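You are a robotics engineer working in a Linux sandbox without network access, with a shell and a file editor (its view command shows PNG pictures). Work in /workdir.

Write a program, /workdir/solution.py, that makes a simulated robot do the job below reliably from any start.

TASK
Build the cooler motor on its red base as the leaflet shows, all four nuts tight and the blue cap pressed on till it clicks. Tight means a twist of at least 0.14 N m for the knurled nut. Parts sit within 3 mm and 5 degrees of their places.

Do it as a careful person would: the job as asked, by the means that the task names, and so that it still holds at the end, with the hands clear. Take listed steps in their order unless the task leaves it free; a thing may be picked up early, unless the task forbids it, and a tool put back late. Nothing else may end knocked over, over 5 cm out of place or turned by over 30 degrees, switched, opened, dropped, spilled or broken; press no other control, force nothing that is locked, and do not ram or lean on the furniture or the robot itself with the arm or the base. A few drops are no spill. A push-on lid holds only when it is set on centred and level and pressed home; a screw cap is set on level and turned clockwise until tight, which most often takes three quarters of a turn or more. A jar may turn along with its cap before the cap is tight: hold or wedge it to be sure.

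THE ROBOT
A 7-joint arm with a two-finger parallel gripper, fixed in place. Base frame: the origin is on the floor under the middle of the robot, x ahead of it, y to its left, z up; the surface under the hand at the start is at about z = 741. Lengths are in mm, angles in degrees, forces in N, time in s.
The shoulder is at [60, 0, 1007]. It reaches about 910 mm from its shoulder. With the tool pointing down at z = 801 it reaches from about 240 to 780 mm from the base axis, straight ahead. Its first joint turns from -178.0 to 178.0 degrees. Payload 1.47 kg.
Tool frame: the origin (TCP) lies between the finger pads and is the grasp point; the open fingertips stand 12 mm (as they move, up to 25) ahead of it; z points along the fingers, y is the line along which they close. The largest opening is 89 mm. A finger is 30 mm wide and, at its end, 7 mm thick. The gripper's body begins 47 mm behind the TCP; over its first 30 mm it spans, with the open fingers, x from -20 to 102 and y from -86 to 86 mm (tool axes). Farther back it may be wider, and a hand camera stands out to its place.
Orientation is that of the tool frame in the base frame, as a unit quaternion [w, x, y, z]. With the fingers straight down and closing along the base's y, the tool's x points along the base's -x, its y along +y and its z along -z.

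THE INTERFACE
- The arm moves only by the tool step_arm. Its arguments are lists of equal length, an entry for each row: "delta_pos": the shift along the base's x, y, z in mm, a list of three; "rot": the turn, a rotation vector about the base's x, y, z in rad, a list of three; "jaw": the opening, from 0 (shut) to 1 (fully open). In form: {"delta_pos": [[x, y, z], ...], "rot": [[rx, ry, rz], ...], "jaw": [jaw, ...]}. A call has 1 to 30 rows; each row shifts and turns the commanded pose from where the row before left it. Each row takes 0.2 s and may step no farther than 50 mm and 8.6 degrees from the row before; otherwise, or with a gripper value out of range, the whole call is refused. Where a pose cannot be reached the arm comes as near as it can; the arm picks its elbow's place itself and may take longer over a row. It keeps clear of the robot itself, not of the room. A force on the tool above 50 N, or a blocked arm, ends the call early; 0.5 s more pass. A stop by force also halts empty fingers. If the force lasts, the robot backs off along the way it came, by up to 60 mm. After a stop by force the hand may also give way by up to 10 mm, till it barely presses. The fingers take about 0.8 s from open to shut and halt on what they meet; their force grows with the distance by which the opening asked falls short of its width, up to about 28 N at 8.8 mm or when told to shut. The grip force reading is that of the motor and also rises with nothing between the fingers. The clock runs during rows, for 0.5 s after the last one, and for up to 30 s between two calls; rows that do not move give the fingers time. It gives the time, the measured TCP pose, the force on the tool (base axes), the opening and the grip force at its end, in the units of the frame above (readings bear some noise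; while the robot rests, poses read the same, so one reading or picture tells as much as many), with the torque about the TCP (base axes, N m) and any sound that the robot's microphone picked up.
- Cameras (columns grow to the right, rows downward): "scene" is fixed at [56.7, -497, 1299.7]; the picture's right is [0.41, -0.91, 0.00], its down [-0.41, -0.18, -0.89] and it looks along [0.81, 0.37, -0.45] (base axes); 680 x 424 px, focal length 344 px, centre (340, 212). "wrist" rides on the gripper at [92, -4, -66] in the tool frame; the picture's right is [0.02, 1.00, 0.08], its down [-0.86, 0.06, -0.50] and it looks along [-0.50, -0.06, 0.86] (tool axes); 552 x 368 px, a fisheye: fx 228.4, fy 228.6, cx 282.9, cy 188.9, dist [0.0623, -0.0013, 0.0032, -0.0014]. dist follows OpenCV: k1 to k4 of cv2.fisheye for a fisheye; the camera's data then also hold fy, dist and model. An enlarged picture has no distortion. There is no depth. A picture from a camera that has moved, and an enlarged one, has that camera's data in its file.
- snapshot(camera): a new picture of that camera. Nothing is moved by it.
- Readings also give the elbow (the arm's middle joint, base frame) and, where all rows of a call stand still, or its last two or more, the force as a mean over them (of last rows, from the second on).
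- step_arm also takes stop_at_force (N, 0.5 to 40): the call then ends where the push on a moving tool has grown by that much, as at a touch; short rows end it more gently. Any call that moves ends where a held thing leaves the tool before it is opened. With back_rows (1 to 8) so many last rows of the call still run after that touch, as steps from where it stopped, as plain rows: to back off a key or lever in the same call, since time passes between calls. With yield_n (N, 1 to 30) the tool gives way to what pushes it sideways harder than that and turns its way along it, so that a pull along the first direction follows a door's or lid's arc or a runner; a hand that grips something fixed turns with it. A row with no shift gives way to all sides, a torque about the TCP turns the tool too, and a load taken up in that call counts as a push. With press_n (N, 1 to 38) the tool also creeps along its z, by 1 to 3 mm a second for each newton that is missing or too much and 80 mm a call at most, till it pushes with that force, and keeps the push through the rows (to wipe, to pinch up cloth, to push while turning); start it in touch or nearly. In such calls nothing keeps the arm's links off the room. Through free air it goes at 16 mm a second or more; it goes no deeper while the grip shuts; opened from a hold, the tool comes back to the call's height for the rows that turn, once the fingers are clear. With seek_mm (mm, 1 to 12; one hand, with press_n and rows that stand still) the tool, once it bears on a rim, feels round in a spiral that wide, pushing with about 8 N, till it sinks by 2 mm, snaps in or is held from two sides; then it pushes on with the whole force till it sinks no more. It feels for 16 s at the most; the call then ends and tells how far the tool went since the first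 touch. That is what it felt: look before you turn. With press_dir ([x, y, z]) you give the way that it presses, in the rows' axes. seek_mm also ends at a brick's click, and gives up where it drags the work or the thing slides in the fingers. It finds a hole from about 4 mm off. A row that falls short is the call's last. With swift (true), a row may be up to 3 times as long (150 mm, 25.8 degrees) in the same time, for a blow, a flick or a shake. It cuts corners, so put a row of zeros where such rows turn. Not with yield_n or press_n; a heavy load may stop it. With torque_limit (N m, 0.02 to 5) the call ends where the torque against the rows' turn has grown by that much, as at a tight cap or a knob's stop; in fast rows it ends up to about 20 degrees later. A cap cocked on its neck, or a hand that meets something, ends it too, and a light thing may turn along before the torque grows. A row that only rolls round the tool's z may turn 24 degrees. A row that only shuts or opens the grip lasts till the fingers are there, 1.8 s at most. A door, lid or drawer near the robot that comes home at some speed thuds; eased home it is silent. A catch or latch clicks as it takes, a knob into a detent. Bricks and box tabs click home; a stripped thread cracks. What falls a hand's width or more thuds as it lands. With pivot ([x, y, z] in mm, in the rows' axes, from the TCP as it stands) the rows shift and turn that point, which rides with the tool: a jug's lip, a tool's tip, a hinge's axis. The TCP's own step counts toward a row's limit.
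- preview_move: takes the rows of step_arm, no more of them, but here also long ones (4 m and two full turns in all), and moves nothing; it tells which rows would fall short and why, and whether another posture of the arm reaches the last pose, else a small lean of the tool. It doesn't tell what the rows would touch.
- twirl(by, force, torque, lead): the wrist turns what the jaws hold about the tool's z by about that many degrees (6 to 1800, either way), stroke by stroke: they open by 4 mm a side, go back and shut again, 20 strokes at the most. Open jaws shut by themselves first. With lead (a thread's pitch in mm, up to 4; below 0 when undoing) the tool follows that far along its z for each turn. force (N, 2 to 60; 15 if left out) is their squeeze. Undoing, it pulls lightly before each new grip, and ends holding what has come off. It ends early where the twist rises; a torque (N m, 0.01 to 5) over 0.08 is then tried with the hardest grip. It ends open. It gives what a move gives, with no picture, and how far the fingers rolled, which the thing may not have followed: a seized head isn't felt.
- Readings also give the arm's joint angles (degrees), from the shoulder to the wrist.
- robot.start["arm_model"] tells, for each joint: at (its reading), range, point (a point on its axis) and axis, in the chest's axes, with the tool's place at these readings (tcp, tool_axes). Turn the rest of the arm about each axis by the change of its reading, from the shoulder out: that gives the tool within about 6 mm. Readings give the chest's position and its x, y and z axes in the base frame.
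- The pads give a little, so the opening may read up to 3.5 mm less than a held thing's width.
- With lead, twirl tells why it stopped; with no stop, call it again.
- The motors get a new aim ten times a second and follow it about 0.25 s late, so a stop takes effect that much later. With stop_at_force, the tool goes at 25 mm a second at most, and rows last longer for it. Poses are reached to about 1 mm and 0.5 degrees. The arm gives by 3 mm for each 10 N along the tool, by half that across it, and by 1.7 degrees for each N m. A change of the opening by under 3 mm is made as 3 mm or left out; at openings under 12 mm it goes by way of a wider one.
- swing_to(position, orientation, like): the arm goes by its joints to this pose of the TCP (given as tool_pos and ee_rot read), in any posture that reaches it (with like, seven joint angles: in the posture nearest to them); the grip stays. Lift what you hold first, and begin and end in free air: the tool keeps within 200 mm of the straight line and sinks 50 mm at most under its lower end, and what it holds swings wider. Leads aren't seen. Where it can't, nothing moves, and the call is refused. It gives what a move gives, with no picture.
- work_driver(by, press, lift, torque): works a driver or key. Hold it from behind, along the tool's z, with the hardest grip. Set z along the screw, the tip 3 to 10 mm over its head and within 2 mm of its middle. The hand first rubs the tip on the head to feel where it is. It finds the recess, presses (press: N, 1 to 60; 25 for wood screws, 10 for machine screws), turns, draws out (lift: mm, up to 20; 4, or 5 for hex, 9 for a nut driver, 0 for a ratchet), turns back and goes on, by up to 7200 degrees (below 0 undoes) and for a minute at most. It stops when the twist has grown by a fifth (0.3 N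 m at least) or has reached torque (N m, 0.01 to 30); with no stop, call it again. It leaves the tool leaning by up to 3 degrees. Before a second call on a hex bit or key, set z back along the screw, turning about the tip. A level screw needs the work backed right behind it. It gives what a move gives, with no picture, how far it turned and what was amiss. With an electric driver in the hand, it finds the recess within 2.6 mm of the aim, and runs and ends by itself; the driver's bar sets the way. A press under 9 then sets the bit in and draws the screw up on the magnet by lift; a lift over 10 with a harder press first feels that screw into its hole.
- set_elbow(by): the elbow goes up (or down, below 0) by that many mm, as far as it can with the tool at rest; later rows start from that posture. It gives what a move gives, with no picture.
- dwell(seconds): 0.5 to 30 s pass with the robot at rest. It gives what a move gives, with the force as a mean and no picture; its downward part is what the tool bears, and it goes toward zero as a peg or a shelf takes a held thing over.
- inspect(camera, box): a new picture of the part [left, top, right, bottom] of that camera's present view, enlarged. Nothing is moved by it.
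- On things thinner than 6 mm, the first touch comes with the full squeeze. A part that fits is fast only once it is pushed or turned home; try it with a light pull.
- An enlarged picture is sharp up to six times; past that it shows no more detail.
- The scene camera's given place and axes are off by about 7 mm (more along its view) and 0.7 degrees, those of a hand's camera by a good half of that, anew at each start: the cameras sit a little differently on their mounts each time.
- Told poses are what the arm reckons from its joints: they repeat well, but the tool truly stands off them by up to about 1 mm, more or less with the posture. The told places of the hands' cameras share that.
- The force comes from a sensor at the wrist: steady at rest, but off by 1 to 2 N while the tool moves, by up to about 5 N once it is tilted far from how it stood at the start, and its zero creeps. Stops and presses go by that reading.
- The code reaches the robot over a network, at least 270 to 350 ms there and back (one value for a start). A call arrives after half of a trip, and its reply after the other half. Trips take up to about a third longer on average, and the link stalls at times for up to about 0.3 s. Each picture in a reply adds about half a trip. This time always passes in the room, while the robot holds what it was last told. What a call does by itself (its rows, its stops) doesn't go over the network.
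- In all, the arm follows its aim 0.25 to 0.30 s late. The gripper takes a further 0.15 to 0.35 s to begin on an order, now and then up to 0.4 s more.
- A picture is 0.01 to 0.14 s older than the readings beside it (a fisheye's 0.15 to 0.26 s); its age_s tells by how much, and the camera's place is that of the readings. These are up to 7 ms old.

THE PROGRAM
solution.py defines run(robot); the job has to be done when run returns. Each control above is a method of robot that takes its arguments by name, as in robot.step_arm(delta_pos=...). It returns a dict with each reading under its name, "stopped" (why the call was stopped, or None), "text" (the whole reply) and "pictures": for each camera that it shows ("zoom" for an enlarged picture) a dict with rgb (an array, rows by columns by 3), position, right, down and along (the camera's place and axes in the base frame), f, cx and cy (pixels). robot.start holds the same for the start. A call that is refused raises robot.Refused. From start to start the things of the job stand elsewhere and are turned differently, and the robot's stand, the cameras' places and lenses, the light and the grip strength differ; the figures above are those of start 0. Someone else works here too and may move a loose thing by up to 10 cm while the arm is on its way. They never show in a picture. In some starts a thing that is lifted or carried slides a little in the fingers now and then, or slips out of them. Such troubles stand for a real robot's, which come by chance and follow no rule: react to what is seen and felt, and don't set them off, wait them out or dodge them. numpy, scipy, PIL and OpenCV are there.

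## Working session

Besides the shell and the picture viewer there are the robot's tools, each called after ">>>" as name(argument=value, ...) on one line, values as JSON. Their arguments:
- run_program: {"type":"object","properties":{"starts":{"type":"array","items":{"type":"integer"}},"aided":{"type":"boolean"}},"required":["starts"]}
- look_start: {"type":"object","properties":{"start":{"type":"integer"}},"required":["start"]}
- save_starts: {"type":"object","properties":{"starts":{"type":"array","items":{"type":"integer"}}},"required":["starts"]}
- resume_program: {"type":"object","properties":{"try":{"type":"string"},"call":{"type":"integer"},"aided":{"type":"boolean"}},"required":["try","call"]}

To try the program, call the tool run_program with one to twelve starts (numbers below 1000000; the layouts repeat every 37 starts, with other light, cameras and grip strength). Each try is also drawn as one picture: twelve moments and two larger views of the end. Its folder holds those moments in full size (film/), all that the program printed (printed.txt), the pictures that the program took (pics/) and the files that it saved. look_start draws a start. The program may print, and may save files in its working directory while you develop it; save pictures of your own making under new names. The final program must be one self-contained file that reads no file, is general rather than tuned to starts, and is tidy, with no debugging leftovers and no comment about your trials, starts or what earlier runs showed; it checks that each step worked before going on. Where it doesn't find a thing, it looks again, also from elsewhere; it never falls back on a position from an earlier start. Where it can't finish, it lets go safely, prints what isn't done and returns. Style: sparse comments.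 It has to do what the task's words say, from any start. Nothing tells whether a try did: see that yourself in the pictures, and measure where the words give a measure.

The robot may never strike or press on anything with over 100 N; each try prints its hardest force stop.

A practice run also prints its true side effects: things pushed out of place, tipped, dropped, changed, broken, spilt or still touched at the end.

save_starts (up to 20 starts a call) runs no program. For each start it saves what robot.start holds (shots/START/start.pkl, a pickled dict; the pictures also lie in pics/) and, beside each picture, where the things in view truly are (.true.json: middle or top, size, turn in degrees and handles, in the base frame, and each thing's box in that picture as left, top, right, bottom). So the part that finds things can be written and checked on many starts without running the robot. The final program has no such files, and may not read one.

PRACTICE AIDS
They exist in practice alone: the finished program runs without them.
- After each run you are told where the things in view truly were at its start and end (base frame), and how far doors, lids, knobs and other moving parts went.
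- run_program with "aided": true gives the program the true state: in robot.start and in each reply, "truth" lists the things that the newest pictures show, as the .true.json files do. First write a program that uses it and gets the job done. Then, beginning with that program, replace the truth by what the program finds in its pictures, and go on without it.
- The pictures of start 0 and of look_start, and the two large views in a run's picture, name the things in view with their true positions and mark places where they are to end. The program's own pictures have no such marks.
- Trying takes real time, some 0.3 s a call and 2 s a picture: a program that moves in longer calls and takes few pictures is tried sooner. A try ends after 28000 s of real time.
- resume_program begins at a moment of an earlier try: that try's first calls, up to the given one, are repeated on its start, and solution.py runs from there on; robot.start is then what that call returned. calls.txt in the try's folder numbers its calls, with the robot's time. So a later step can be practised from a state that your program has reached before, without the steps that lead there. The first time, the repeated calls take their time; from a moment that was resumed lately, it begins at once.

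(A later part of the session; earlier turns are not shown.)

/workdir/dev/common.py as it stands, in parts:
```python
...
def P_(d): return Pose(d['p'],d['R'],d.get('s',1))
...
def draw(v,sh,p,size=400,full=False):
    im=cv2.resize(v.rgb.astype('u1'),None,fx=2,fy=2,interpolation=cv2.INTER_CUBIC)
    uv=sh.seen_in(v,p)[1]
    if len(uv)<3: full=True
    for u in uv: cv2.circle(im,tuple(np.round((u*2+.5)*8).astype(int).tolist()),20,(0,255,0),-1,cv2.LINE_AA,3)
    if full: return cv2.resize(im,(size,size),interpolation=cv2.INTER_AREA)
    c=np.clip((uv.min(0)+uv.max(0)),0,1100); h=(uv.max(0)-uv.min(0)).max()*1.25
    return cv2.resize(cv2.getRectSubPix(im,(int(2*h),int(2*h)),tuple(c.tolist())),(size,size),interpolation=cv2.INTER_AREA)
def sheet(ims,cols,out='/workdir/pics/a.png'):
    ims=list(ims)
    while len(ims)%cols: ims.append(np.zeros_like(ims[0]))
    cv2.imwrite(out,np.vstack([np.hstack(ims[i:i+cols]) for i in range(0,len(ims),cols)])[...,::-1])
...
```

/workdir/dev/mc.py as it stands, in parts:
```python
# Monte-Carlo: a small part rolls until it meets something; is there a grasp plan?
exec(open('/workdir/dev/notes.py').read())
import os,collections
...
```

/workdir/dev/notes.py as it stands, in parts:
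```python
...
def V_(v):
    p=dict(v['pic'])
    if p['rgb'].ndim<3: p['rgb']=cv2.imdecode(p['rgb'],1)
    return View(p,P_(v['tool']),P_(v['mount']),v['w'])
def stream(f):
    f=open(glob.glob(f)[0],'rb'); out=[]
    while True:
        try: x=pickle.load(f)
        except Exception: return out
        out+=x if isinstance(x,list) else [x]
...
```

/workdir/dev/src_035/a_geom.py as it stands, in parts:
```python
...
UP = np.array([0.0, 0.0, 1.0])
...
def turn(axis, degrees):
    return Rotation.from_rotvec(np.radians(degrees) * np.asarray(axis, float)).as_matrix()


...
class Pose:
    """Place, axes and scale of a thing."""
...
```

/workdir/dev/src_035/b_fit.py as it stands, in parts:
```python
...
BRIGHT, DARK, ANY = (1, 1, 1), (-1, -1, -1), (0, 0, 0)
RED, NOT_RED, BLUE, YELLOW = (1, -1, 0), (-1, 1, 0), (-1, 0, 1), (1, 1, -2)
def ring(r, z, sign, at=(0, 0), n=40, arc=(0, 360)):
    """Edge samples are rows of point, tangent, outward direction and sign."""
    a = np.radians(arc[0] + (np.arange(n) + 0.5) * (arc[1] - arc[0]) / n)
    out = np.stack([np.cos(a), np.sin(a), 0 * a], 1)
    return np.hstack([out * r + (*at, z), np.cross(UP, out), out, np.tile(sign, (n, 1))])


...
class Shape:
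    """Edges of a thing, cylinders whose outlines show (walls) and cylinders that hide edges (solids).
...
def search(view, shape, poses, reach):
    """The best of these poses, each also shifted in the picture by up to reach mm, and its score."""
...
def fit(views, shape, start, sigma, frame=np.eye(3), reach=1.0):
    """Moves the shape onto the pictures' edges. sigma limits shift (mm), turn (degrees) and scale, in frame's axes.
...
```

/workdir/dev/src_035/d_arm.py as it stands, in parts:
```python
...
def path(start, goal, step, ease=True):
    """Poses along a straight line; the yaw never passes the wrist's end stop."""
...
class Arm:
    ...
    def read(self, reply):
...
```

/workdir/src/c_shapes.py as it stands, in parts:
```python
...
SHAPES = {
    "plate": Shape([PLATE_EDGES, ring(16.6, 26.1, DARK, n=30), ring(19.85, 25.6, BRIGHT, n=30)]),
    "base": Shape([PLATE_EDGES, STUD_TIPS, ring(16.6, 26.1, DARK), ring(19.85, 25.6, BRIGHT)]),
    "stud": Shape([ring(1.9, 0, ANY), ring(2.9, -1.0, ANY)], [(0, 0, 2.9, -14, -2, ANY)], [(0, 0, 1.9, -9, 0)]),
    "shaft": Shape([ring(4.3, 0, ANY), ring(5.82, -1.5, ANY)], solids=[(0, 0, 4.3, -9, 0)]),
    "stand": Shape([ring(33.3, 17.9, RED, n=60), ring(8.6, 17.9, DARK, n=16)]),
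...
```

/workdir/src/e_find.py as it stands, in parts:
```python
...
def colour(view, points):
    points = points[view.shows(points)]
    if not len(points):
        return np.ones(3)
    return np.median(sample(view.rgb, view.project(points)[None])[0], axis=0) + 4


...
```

```bash
cd /workdir && export OMP_NUM_THREADS=1 && grep -h "spot cap\|hand cap" runs/028_start23/log.txt runs/035_start54/log.txt | sed 's/  */ /g; s/ s 1.000.*//' | cut -c1-100; grep -c "stud score 0.00" runs/035*/log.txt | tr '\n' ' '; grep -h "stud score 0.0" runs/035_start47/log.txt | cut -c1-100;  grep -B3 -A3 "#291 " runs/035_start47/log.txt | sed 's/  */ /g; s/ s 1.000.*//' | cut -c1-120
```

```text
[1258 2651s 4130r] #258 spot cap score 0.76 share 1.00 d(tool) [ 0.39 -0.3 0. ]
[1262 2659s 4134r] #259 spot cap score 0.70 share 1.00 d(tool) [-0.91 -0.17 -0. ]
[1264 2661s 4136r] #260 hand cap score 0.75 share 0.68 d(tool) [-0.19 -0.3 0.23]
[1293 2711s 4172r] #263 spot cap score 0.26 share 1.00 d(tool) [-1.31 -0.28 -0. ]
[1318 2752s 4202r] #266 spot cap score 0.38 share 1.00 d(tool) [-2.18 0.61 -0. ]
[1322 2760s 4206r] #267 spot cap score 0.32 share 1.00 d(tool) [-3.81 0.06 -0. ]
[1324 2762s 4208r] #268 hand cap score 0.24 share 0.68 d(tool) [ 1.4 0.33 -0.83]
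[1327 2768s 4216r] #270 hand cap score 0.25 share 0.68 d(tool) [ 0.58 -0.38 -0.59]
[1337 2782s 4262r] #273 hand cap score 0.26 share 0.69 d(tool) [ 0.8 -0.95 -0.92]
[1344 2794s 4299r] #274 hand cap score 0.26 share 0.68 d(tool) [ 0.24 -0.62 -0.32]
[1352 2804s 4341r] #275 hand cap score 0.25 share 0.68 d(tool) [ 0.22 -0.63 -0.33]
[1359 2813s 4375r] #276 hand cap score 0.27 share 0.68 d(tool) [ 0.35 -0.45 -0.43]
[1366 2823s 4409r] #277 hand cap score 0.26 share 0.68 d(tool) [ 0.38 -0.38 -0.48]
[1375 2838s 4460r] #278 hand cap score 0.33 share 0.79 d(tool) [ 0.79 -1.21 -0.81]
[1376 2838s 4462r] #279 hand cap score 0.41 share 0.89 d(tool) [-4.18 -0.67 0.56]
[1378 2845s 4471r] #280 hand cap score 0.42 share 0.89 d(tool) [ 0.13 0.06 -0.2 ]
[1406 2894s 4508r] #284 spot cap score 0.30 share 1.00 d(tool) [1.38 1.62 0. ]
[1410 2902s 4512r] #285 spot cap score 0.28 share 1.00 d(tool) [-4.29 -0.22 -0.01]
[1485 3045s 4629r] #294 spot cap score 0.32 share 1.00 d(tool) [-2.78 -2.03 -0.01]
[1489 3052s 4633r] #295 spot cap score 0.28 share 1.00 d(tool) [-3.62 0.4 -0.01]
[1514 3096s 4665r] #298 spot cap score 0.35 share 1.00 d(tool) [ 1.58 1.64 -0. ]
[1518 3104s 4669r] #299 spot cap score 0.27 share 1.00 d(tool) [-3.26 -0.49 0. ]
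[1582 3231s 4776r] #304 spot cap score 0.31 share 1.00 d(tool) [-2.52 1.42 0. ]
[1586 3239s 4780r] #305 spot cap score 0.31 share 1.00 d(tool) [-3.45 0.12 0.01]
[1588 3241s 4783r] #306 hand cap score 0.25 share 0.71 d(tool) [ 1.28 -0.72 -0.74]
[1618 3294s 4826r] #310 spot cap score 0.20 share 1.00 d(tool) [-1.83 -1.39 -0.67]
[1693 3435s 4943r] #319 spot cap score 0.23 share 1.00 d(tool) [-1.94 -1.48 -0.7 ]
[1717 3484s 4980r] #322 spot cap score 0.70 share 1.00 d(tool) [ 0.16 -0.56 0.22]
[1722 3494s 4985r] #323 spot cap score 0.64 share 1.00 d(tool) [-0.08 0.13 -0.12]
[1724 3496s 4987r] #324 hand cap score 0.57 share 0.46 d(tool) [ 0.21 -0.28 -0.33]
[1730 3515s 5000r] #325 spot cap score 0.73 share 1.00 d(tool) [ 4.05 -0.76 -0.01]
[1734 3523s 5003r] #326 spot cap score 0.69 share 1.00 d(tool) [-0.55 -0.46 0. ]
[1736 3525s 5005r] #327 hand cap score 0.68 share 0.68 d(tool) [-0.36 -0.31 0.13]
[1765 3577s 5042r] #330 spot cap score 0.79 share 1.00 d(tool) [-0.18 -0.34 -0. ]
[1769 3584s 5046r] #331 spot cap score 0.75 share 1.00 d(tool) [-1.19 0.05 0. ]
[1771 3586s 5048r] #332 hand cap score 0.68 share 0.69 d(tool) [-0.01 -0.31 -0.31]
[1774 3592s 5055r] #334 hand cap score 0.64 share 0.69 d(tool) [-0.38 0.04 0.47]
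[1245 2528s 3939r] #261 spot cap score 0.82 share 1.00 d(tool) [-0.49 -0.62 -0.18]
[1249 2536s 3943r] #262 spot cap score 0.79 share 1.00 d(tool) [0.26 0.02 0.09]
[1251 2538s 3945r] #263 hand cap score 0.84 share 0.72 d(tool) [-0.21 0. 0.18]
[1253 2543s 3950r] #264 hand cap score 0.69 share 0.72 d(tool) [ 0.4 0.02 -0.48]
[1258 2554s 3957r] #265 spot cap score 0.78 share 1.00 d(tool) [ 1.58 -0.4 -0. ]
[1262 2561s 3961r] #266 spot cap score 0.58 share 1.00 d(tool) [-0.35 0.2 -0. ]
[1264 2564s 3963r] #267 hand cap score 0.71 share 0.69 d(tool) [-0.55 -0. 0.36]
[1294 2616s 4003r] #271 spot cap score 0.34 share 1.00 d(tool) [-1.18 2.02 -0.01]
[1298 2624s 4007r] #272 spot cap score 0.27 share 1.00 d(tool) [-3.05 -0.33 0. ]
[1300 2626s 4009r] #273 hand cap score 0.22 share 0.70 d(tool) [ 0.72 -0.16 0.17]
[1302 2632s 4015r] #274 hand cap score 0.22 share 0.83 d(tool) [-1.15 -0.83 -1.63]
[1303 2632s 4018r] #275 hand cap score 0.33 share 0.69 d(tool) [-3.43 -0.08 -1.28]
[1305 2638s 4024r] #276 hand cap score 0.32 share 0.69 d(tool) [-0.2 0.2 0.22]
[1309 2646s 4029r] #277 spot cap score 0.30 share 1.00 d(tool) [4.54 0.72 0. ]
[1356 2736s 4104r] #283 spot cap score 0.33 share 1.00 d(tool) [-2.05 1.34 -0. ]
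[1360 2744s 4108r] #284 spot cap score 0.30 share 1.00 d(tool) [-2.77 0.14 -0. ]
[1362 2746s 4110r] #285 hand cap score 0.33 share 0.78 d(tool) [-0.78 -1.06 -1.49]
[1364 2749s 4113r] #286 hand cap score 0.33 share 0.78 d(tool) [-0.77 -0.02 0.38]
[1368 2758s 4120r] #287 spot cap score 0.33 share 1.00 d(tool) [ 0.46 -0.59 -0. ]
[1372 2766s 4124r] #288 spot cap score 0.32 share 1.00 d(tool) [-2.69 0.11 -0.01]
[1374 2768s 4126r] #289 hand cap score 0.28 share 0.70 d(tool) [ 1. -0.65 -0.43]
[1404 2818s 4159r] #293 spot cap score 0.21 share 1.00 d(tool) [-0.69 0.26 -0. ]
[1431 2870s 4198r] #297 spot cap score 0.83 share 1.00 d(tool) [ 0.07 -0.23 -0. ]
[1436 2880s 4203r] #298 spot cap score 0.79 share 1.00 d(tool) [ 0.76 -0.68 -0. ]
[1438 2883s 4205r] #299 hand cap score 0.51 share 0.43 d(tool) [-0.54 0.06 0.83]
[1468 2938s 4248r] #303 spot cap score 0.17 share 1.00 d(tool) [-0.77 -1.03 0.01]
[1494 2986s 4285r] #307 spot cap score 0.79 share 1.00 d(tool) [ 0.6 0.62 -0. ]
[1498 2994s 4289r] #308 spot cap score 0.56 share 1.00 d(tool) [ 3.28 -0.49 -0.01]
[1500 2996s 4290r] #309 hand cap score 0.47 share 0.71 d(tool) [0.05 0.18 0.09]
[1506 3011s 4300r] #310 spot cap score 0.73 share 1.00 d(tool) [-1.75 0.64 -2.52]
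[1511 3020s 4304r] #311 spot cap score 0.61 share 1.00 d(tool) [ 0. -0.85 -0. ]
[1513 3022s 4306r] #312 hand cap score 0.35 share 1.00 d(tool) [ 0.05 0.01 -0.26]
[1520 3042s 4319r] #313 spot cap score 0.80 share 1.00 d(tool) [-4.18 0.69 0.01]
[1524 3050s 4323r] #314 spot cap score 0.72 share 1.00 d(tool) [-0.13 0.65 -0. ]
[1526 3052s 4324r] #315 hand cap score 0.74 share 0.71 d(tool) [-0.76 -0.02 0.71]
[1556 3111s 4369r] #319 spot cap score 0.76 share 1.00 d(tool) [ 0.57 0.23 -0. ]
[1560 3118s 4373r] #320 spot cap score 0.67 share 1.00 d(tool) [ 1.15 1.06 -0. ]
[1562 3120s 4374r] #321 hand cap score 0.41 share 0.67 d(tool) [-0.57 0.71 0.62]
[1592 3171s 4408r] #325 spot cap score 0.80 share 1.00 d(tool) [ 0.18 0.78 -0. ]
[1596 3179s 4412r] #326 spot cap score 0.73 share 1.00 d(tool) [ 0.28 0.02 -0. ]
[1598 3181s 4413r] #327 hand cap score 0.77 share 0.69 d(tool) [-0.74 -0.03 0.82]
[1601 3187s 4418r] #329 hand cap score 0.71 share 0.69 d(tool) [ 0.23 0.01 -0.43]
runs/035_start45/log.txt:1 runs/035_start46/log.txt:6 runs/035_start47/log.txt:0 runs/035_start48/log.txt:0 runs/035_start49/log.txt:0 runs/035_start50/log.txt:0 runs/035_start51/log.txt:0 runs/035_start52/log.txt:0 runs/035_start53/log.txt:0 runs/035_start54/log.txt:0 runs/035_start56/log.txt:0 runs/035_start80/log.txt:0 [1397 2809s 4112r] #289 base score 0.67 share 1.00 d(tool) [ 0.08 -0.07 0. ]
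[1398 2809s 4113r] #290 shaft score 0.81 share 1.00 d(tool) [-0.02 -0.22 0.01] s 0.991 rot [ 0. 0. -0.]
[1398 2809s 4113r] pick sleeve [734.91 134.22 731.75] 0 11.248 0 0.0 17.77 fit 0
[1400 2813s 4115r] #291 spot sleeve score 0.32 share 1.00 d(tool) [ 0.98 0.28 -0. ]
[1404 2820s 4119r] #292 spot sleeve score 0.51 share 1.00 d(tool) [-1.18 -0.79 -0. ]
[1405 2822s 4121r] grip 0 18.0 27.8 [-0.5 -0.4 -1.7] [-1. -0.05 31.25]
[1406 2822s 4121r] #293 hand sleeve score 0.68 share 0.82 d(tool) [ 1.26 -0.01 -0.73]
```

```bash
cd /workdir && export OMP_NUM_THREADS=1 && cat > dev/nn.py <<'E'
exec(open('/workdir/dev/notes.py').read())
ims=[]
for a in sys.argv[1:]:
    r,s,ids=a.split(':'); N=stream(f'/workdir/runs/{r}_start{s}/notes.pkl')
    for i in map(int,ids.split(',')):
        tag,v,d,f,g=N[i]; sh=object.__new__(Shape); sh.__dict__.update(d); im=draw(V_(v),sh,P_(f),300,True)
        cv2.putText(im,'%s:%d %s %.2f'%(s,i,tag,f['score']),(4,14),0,0.45,(255,255,0),1); ims.append(im)
sheet(ims,min(len(ims),5))
E
grep "stud score 0.00" runs/035_start46/log.txt | cut -c1-90 | head -3; n=$(grep -m1 "stud score 0.00" runs/035_start46/log.txt | grep -o '#[0-9]*' | tr -d '#'); python3 dev/nn.py 028:23:266,267 035:54:271,272 035:47:291,258 023:1:145 035:46:$n 026:0:111 026:12:39
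```

```text
[123 239s 286r]   #15 stud score 0.00 share 0.00 d(tool) [0. 0. 0.] s 1.000 rot [0. 0. 0.]
[536 1134s 1666r]   #102 stud score 0.00 share 0.00 d(tool) [0. 0. 0.] s 1.000 rot [0. 0. 
[552 1163s 1687r]   #107 stud score 0.00 share 0.00 d(tool) [0. 0. 0.] s 1.000 rot [0. 0. 
```

View /workdir/pics/a.png

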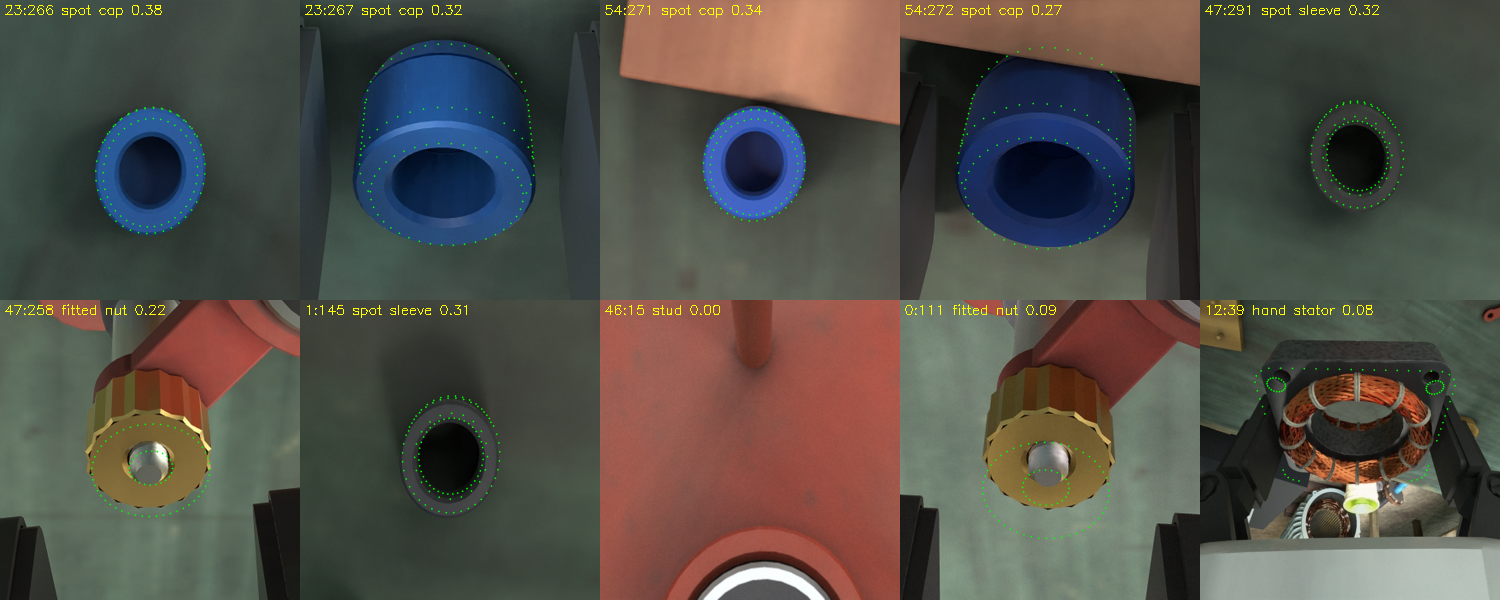

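```bash
cd /workdir && export OMP_NUM_THREADS=1 && cat > /tmp/a.py <<'E'
exec(open('/workdir/dev/notes.py').read())
import os
S=[];C=[]
for d in sorted(glob.glob('runs/02[13678]*')+glob.glob('runs/035*')):
    run=os.path.basename(d); N=stream(d+'/notes.pkl')
    for i,n in enumerate(N):
        if 'sleeve' in n[0] and P_(n[3]).tilt<3 and n[3]['score']>.25: S.append((run,i,n[0]+str(int(N[i-1][0]==n[0])),n))
        if n[0].endswith('cap') and P_(n[3]).tilt<8 and n[3]['score']>.15 and n[0][:4] in('spot','hand'): C.append((run,i,n[0]+str(int(N[i-1][0]==n[0])),n))
pickle.dump((S,C),open('/tmp/sl.pkl','wb'))
E
python3 /tmp/a.py; cat > /tmp/b.py <<'E'
exec(open('/workdir/dev/notes.py').read())
from collections import defaultdict
S,C=pickle.load(open('/tmp/sl.pkl','rb'))
W=[(0, 0, 9.2, 1, 16, DARK)]; SO=[(0, 0, 9.2, 0, 16)]
V={'old':SHAPES['sleeve'],
'a':Shape([ring(6.1,16.55,DARK,n=60),ring(9.2,16.8,ANY,n=24),ring(9.2,.2,DARK,n=24)],W,SO),
'b':Shape([ring(6.1,16.55,DARK,n=60),ring(6.87,17.3,ANY,n=20),ring(9.2,16.8,ANY,n=24),ring(9.2,.2,DARK,n=24)],W,SO),
'c':Shape([ring(6.1,16.55,DARK,n=60),ring(8.7,17.3,ANY,n=24),ring(9.2,.2,DARK,n=24)],W,SO),
'd':Shape([ring(6.0,16.55,DARK,n=60),ring(8.7,17.3,BRIGHT,n=24),ring(9.2,.2,DARK,n=24)],W,SO),
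'e':Shape([ring(6.0,16.55,DARK,n=60),ring(9.2,.2,DARK,n=24)],W,SO)}
for n,sh in V.items():
    R=defaultdict(list)
    for run,i,tag,(_,v,_,f,g) in S:
        if tag[:4] not in('spot','hand','fitt') : continue
        v=V_(v); g=P_(g); reach=8 if tag=='spot sleeve0' else 3 if tag=='spot sleeve1' else 1
        if tag[:4]!='spot': g=P_(f)
        q=fit([v],sh,search(v,sh,[g],reach)[1],[3,3,0,0,0,5,0],reach=.73)
        R[tag].append([q.score,((q.p-P_(g if isinstance(g,dict) else g.__dict__).p)@v.tool.R)[0]])
    print(n,*['%s min %.2f med %.2f dx %.2f+-%.2f |'%(k[:4]+k[-1],min(a[0] for a in r),np.median([a[0] for a in r]),np.mean([a[1] for a in r]),np.std([a[1] for a in r])) for k,r in R.items() if len(r)>5])
rs=np.arange(4.5,11.6,.25); P=[]
for run,i,tag,(_,v,_,f,g) in S:
    if tag!='spot sleeve0': continue
    v=V_(v); q=fit([v],V['e'],search(v,V['e'],[P_(g)],8)[1],[3,3,0,0,0,5,0],reach=.73)
    p=np.array([colour(v,q(ring(r,17,ANY)[:,:3]))[1] for r in rs]); P.append(p/p[-1])
print(rs); print((np.percentile(P,[10,50,90],axis=0)*100).round().astype(int))
E
python3 /tmp/b.py
```

```text
old spot0 min 0.31 med 0.50 dx 0.24+-0.54 | spot1 min 0.44 med 0.53 dx -0.31+-0.48 | hand0 min 0.42 med 0.66 dx 0.00+-0.01 | hand1 min 0.42 med 0.64 dx 0.00+-0.00 | fitt0 min 0.24 med 0.38 dx 0.05+-0.16 |
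a spot0 min 0.36 med 0.51 dx 0.37+-0.57 | spot1 min 0.33 med 0.61 dx -0.29+-0.48 | hand0 min 0.34 med 0.73 dx 0.01+-0.03 | hand1 min 0.33 med 0.64 dx 0.03+-0.05 | fitt0 min 0.26 med 0.36 dx 0.01+-0.21 |
b spot0 min 0.38 med 0.60 dx 0.20+-0.53 | spot1 min 0.50 med 0.64 dx -0.30+-0.48 | hand0 min 0.30 med 0.74 dx 0.00+-0.03 | hand1 min 0.31 med 0.63 dx 0.03+-0.05 | fitt0 min 0.23 med 0.37 dx -0.03+-0.19 |
c spot0 min 0.30 med 0.53 dx 0.28+-0.59 | spot1 min 0.32 med 0.60 dx -0.28+-0.49 | hand0 min 0.33 med 0.72 dx 0.01+-0.03 | hand1 min 0.23 med 0.60 dx -0.01+-0.30 | fitt0 min 0.24 med 0.35 dx 0.24+-0.42 |
d spot0 min 0.38 med 0.47 dx 0.34+-0.56 | spot1 min 0.29 med 0.50 dx -0.21+-0.48 | hand0 min 0.29 med 0.63 dx 0.07+-0.07 | hand1 min 0.22 med 0.54 dx -0.01+-0.42 | fitt0 min 0.23 med 0.31 dx 0.54+-0.46 |
e spot0 min 0.40 med 0.50 dx 0.71+-0.57 | spot1 min 0.29 med 0.58 dx -0.22+-0.49 | hand0 min 0.31 med 0.75 dx 0.07+-0.09 | hand1 min 0.25 med 0.54 dx -0.08+-0.37 | fitt0 min 0.26 med 0.38 dx 0.24+-0.46 |
[ 4.5   4.75  5.    5.25  5.5   5.75  6.    6.25  6.5   6.75  7.    7.25  7.5   7.75  8.    8.25  8.5   8.75  9.    9.25  9.5   9.75 10.   10.25 10.5  10.75 11.   11.25
 11.5 ]
[[ 18  18  19  22  26  33  41  52  54  58  75  79  79  79  80  79  78  78  68  61  78  82  81  88  92  94  96  97 100]
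 [ 21  21  22  27  31  41  51  62  65  72  86  89  90  91  91  89  90  88  80  77  85  89  89  92  94  96  97  98 100]
 [ 32  30  33  37  40  50  63  72  77  84 101 105 107 108 106 108 105 102  94  90  91  92  93  94  97  98  99 100 100]]
```

```bash
cd /workdir && export OMP_NUM_THREADS=1 && python3 - <<'E'
s=open('/tmp/b.py').read()
i=s.index("V={"); j=s.index("for n,sh in V")
s=s[:i]+"""V={'old':SHAPES['sleeve'],
'b':Shape([ring(6.1,16.55,DARK,n=60),ring(6.87,17.3,ANY,n=20),ring(9.2,16.8,ANY,n=24),ring(9.2,.2,DARK,n=24)],W,SO),
'f':Shape([ring(6.1,16.55,DARK),ring(6.87,17.3,ANY),ring(9.2,16.8,ANY),ring(9.2,.2,DARK,n=24)],W,SO),
'g':Shape([ring(6.1,16.55,DARK),ring(6.87,17.3,ANY),ring(9.2,16.8,ANY),ring(9.2,.2,DARK)],W,[(0,0,9.35,0,16.8)]),
'h':Shape([ring(6.1,16.55,DARK),ring(6.87,17.3,ANY),ring(9.2,16.8,ANY),ring(8.75,17.3,ANY,n=20),ring(9.2,.2,DARK)],W,[(0,0,9.33,0,16.8)]),
}
"""+s[j:s.index("rs=np.arange")]
s=s.replace("q=fit([v],sh,search(v,sh,[g],reach)[1],[3,3,0,0,0,5,0],reach=.73)","q=search(v,sh,[g],reach)[1]\n        if FINE: q=search(v,sh,[q],1.5)[1]\n        q=fit([v],sh,q,[3,3,0,0,0,5,0],reach=.73 if FINE<2 else .4)").replace("for n,sh in V.items():","for FINE,(n,sh) in [(f,x) for f in (0,1) for x in V.items()]:").replace("print(n,","print(FINE,n,")
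open('/tmp/b2.py','w').write(s)
E
python3 /tmp/b2.py
```

```text
0 old spot0 min 0.31 med 0.50 dx 0.24+-0.54 | spot1 min 0.44 med 0.53 dx -0.31+-0.48 | hand0 min 0.42 med 0.66 dx 0.00+-0.01 | hand1 min 0.42 med 0.64 dx 0.00+-0.00 | fitt0 min 0.24 med 0.38 dx 0.05+-0.16 |
0 b spot0 min 0.38 med 0.60 dx 0.20+-0.53 | spot1 min 0.50 med 0.64 dx -0.30+-0.48 | hand0 min 0.30 med 0.74 dx 0.00+-0.03 | hand1 min 0.31 med 0.63 dx 0.03+-0.05 | fitt0 min 0.23 med 0.37 dx -0.03+-0.19 |
0 f spot0 min 0.48 med 0.56 dx 0.19+-0.52 | spot1 min 0.48 med 0.59 dx -0.32+-0.48 | hand0 min 0.48 med 0.70 dx -0.01+-0.01 | hand1 min 0.42 med 0.63 dx 0.00+-0.01 | fitt0 min 0.23 med 0.38 dx -0.03+-0.20 |
0 g spot0 min 0.36 med 0.50 dx 0.19+-0.52 | spot1 min 0.39 med 0.45 dx -0.38+-0.47 | hand0 min 0.46 med 0.62 dx -0.02+-0.03 | hand1 min 0.61 med 0.65 dx -0.01+-0.01 | fitt0 min 0.37 med 0.44 dx 0.05+-0.06 |
0 h spot0 min 0.34 med 0.46 dx 0.21+-0.53 | spot1 min 0.39 med 0.44 dx -0.37+-0.47 | hand0 min 0.40 med 0.59 dx -0.02+-0.06 | hand1 min 0.58 med 0.63 dx -0.01+-0.01 | fitt0 min 0.35 med 0.44 dx 0.04+-0.06 |
1 old spot0 min 0.43 med 0.50 dx 0.20+-0.52 | spot1 min 0.44 med 0.53 dx -0.30+-0.48 | hand0 min 0.42 med 0.66 dx -0.00+-0.00 | hand1 min 0.42 med 0.64 dx 0.00+-0.00 | fitt0 min 0.20 med 0.38 dx 0.06+-0.21 |
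1 b spot0 min 0.46 med 0.60 dx 0.19+-0.52 | spot1 min 0.50 med 0.64 dx -0.30+-0.48 | hand0 min 0.30 med 0.74 dx 0.00+-0.03 | hand1 min 0.29 med 0.63 dx -0.05+-0.28 | fitt0 min 0.24 med 0.37 dx 0.04+-0.44 |
1 f spot0 min 0.48 med 0.56 dx 0.19+-0.52 | spot1 min 0.48 med 0.59 dx -0.32+-0.48 | hand0 min 0.48 med 0.70 dx -0.01+-0.01 | hand1 min 0.42 med 0.63 dx 0.00+-0.01 | fitt0 min 0.25 med 0.37 dx -0.04+-0.19 |
1 g spot0 min 0.41 med 0.52 dx 0.19+-0.52 | spot1 min 0.40 med 0.45 dx -0.38+-0.47 | hand0 min 0.46 med 0.62 dx -0.02+-0.03 | hand1 min 0.61 med 0.65 dx -0.01+-0.01 | fitt0 min 0.37 med 0.44 dx 0.05+-0.06 |
1 h spot0 min 0.37 med 0.46 dx 0.19+-0.53 | spot1 min 0.39 med 0.44 dx -0.37+-0.48 | hand0 min 0.40 med 0.59 dx -0.02+-0.06 | hand1 min 0.58 med 0.63 dx -0.01+-0.01 | fitt0 min 0.35 med 0.44 dx 0.04+-0.06 |
```

```bash
cd /workdir && export OMP_NUM_THREADS=1 && cat > /tmp/b.py <<'E'
exec(open('/workdir/dev/notes.py').read())
S,C=pickle.load(open('/tmp/sl.pkl','rb'))
D={(r[-2:],i):n for r,i,t,n in C if r[:3] in('028','035')}
sh=Shape([ring(6.0,.9,DARK),ring(6.9,0,ANY),ring(9.9,0,ANY,n=24),ring(10.7,.8,ANY)],[(0,0,10.7,1,11,BLUE)])
ims=[]
for s,i in (('23',266),('23',284),('23',294),('54',271),('54',283),('54',287)):
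    a,b=D[s,i],D[s,i+1]; v1,v2=V_(a[1]),V_(b[1]); g=P_(a[3])
    best=None
    for h in (15,16,17,18):
        q=Pose(g.p+h*g.s*UP,turn((0,1,0),180),g.s); q=search(v1,sh,[q],5)[1]
        q=fit([v1,v2],sh,q,[3,3,2,0,0,0,0],reach=1)
        if best is None or q.score>best.score: best=q
    print(s,i,(best.p-g.p)/g.s,best.score); 
    if len(ims)<8 and i in(266,271,283,284): ims+=[draw(v,sh,best,330,True) for v in (v1,v2)]
sheet(ims,4)
E
python3 /tmp/b.py
```

```text
23 266 [ 0.22 -0.08 18.01] 0.5235325288009608
23 284 [ 0.37  0.42 18.42] 0.44058743575725673
23 294 [ 0.84 -0.31 18.45] 0.6141636685435298
54 271 [ 0.12  0.79 17.91] 0.5843309324943858
54 283 [ 0.89 -0.37 17.74] 0.4425482316302084
54 287 [ 0.8  -0.27 17.67] 0.45290059850358494
```

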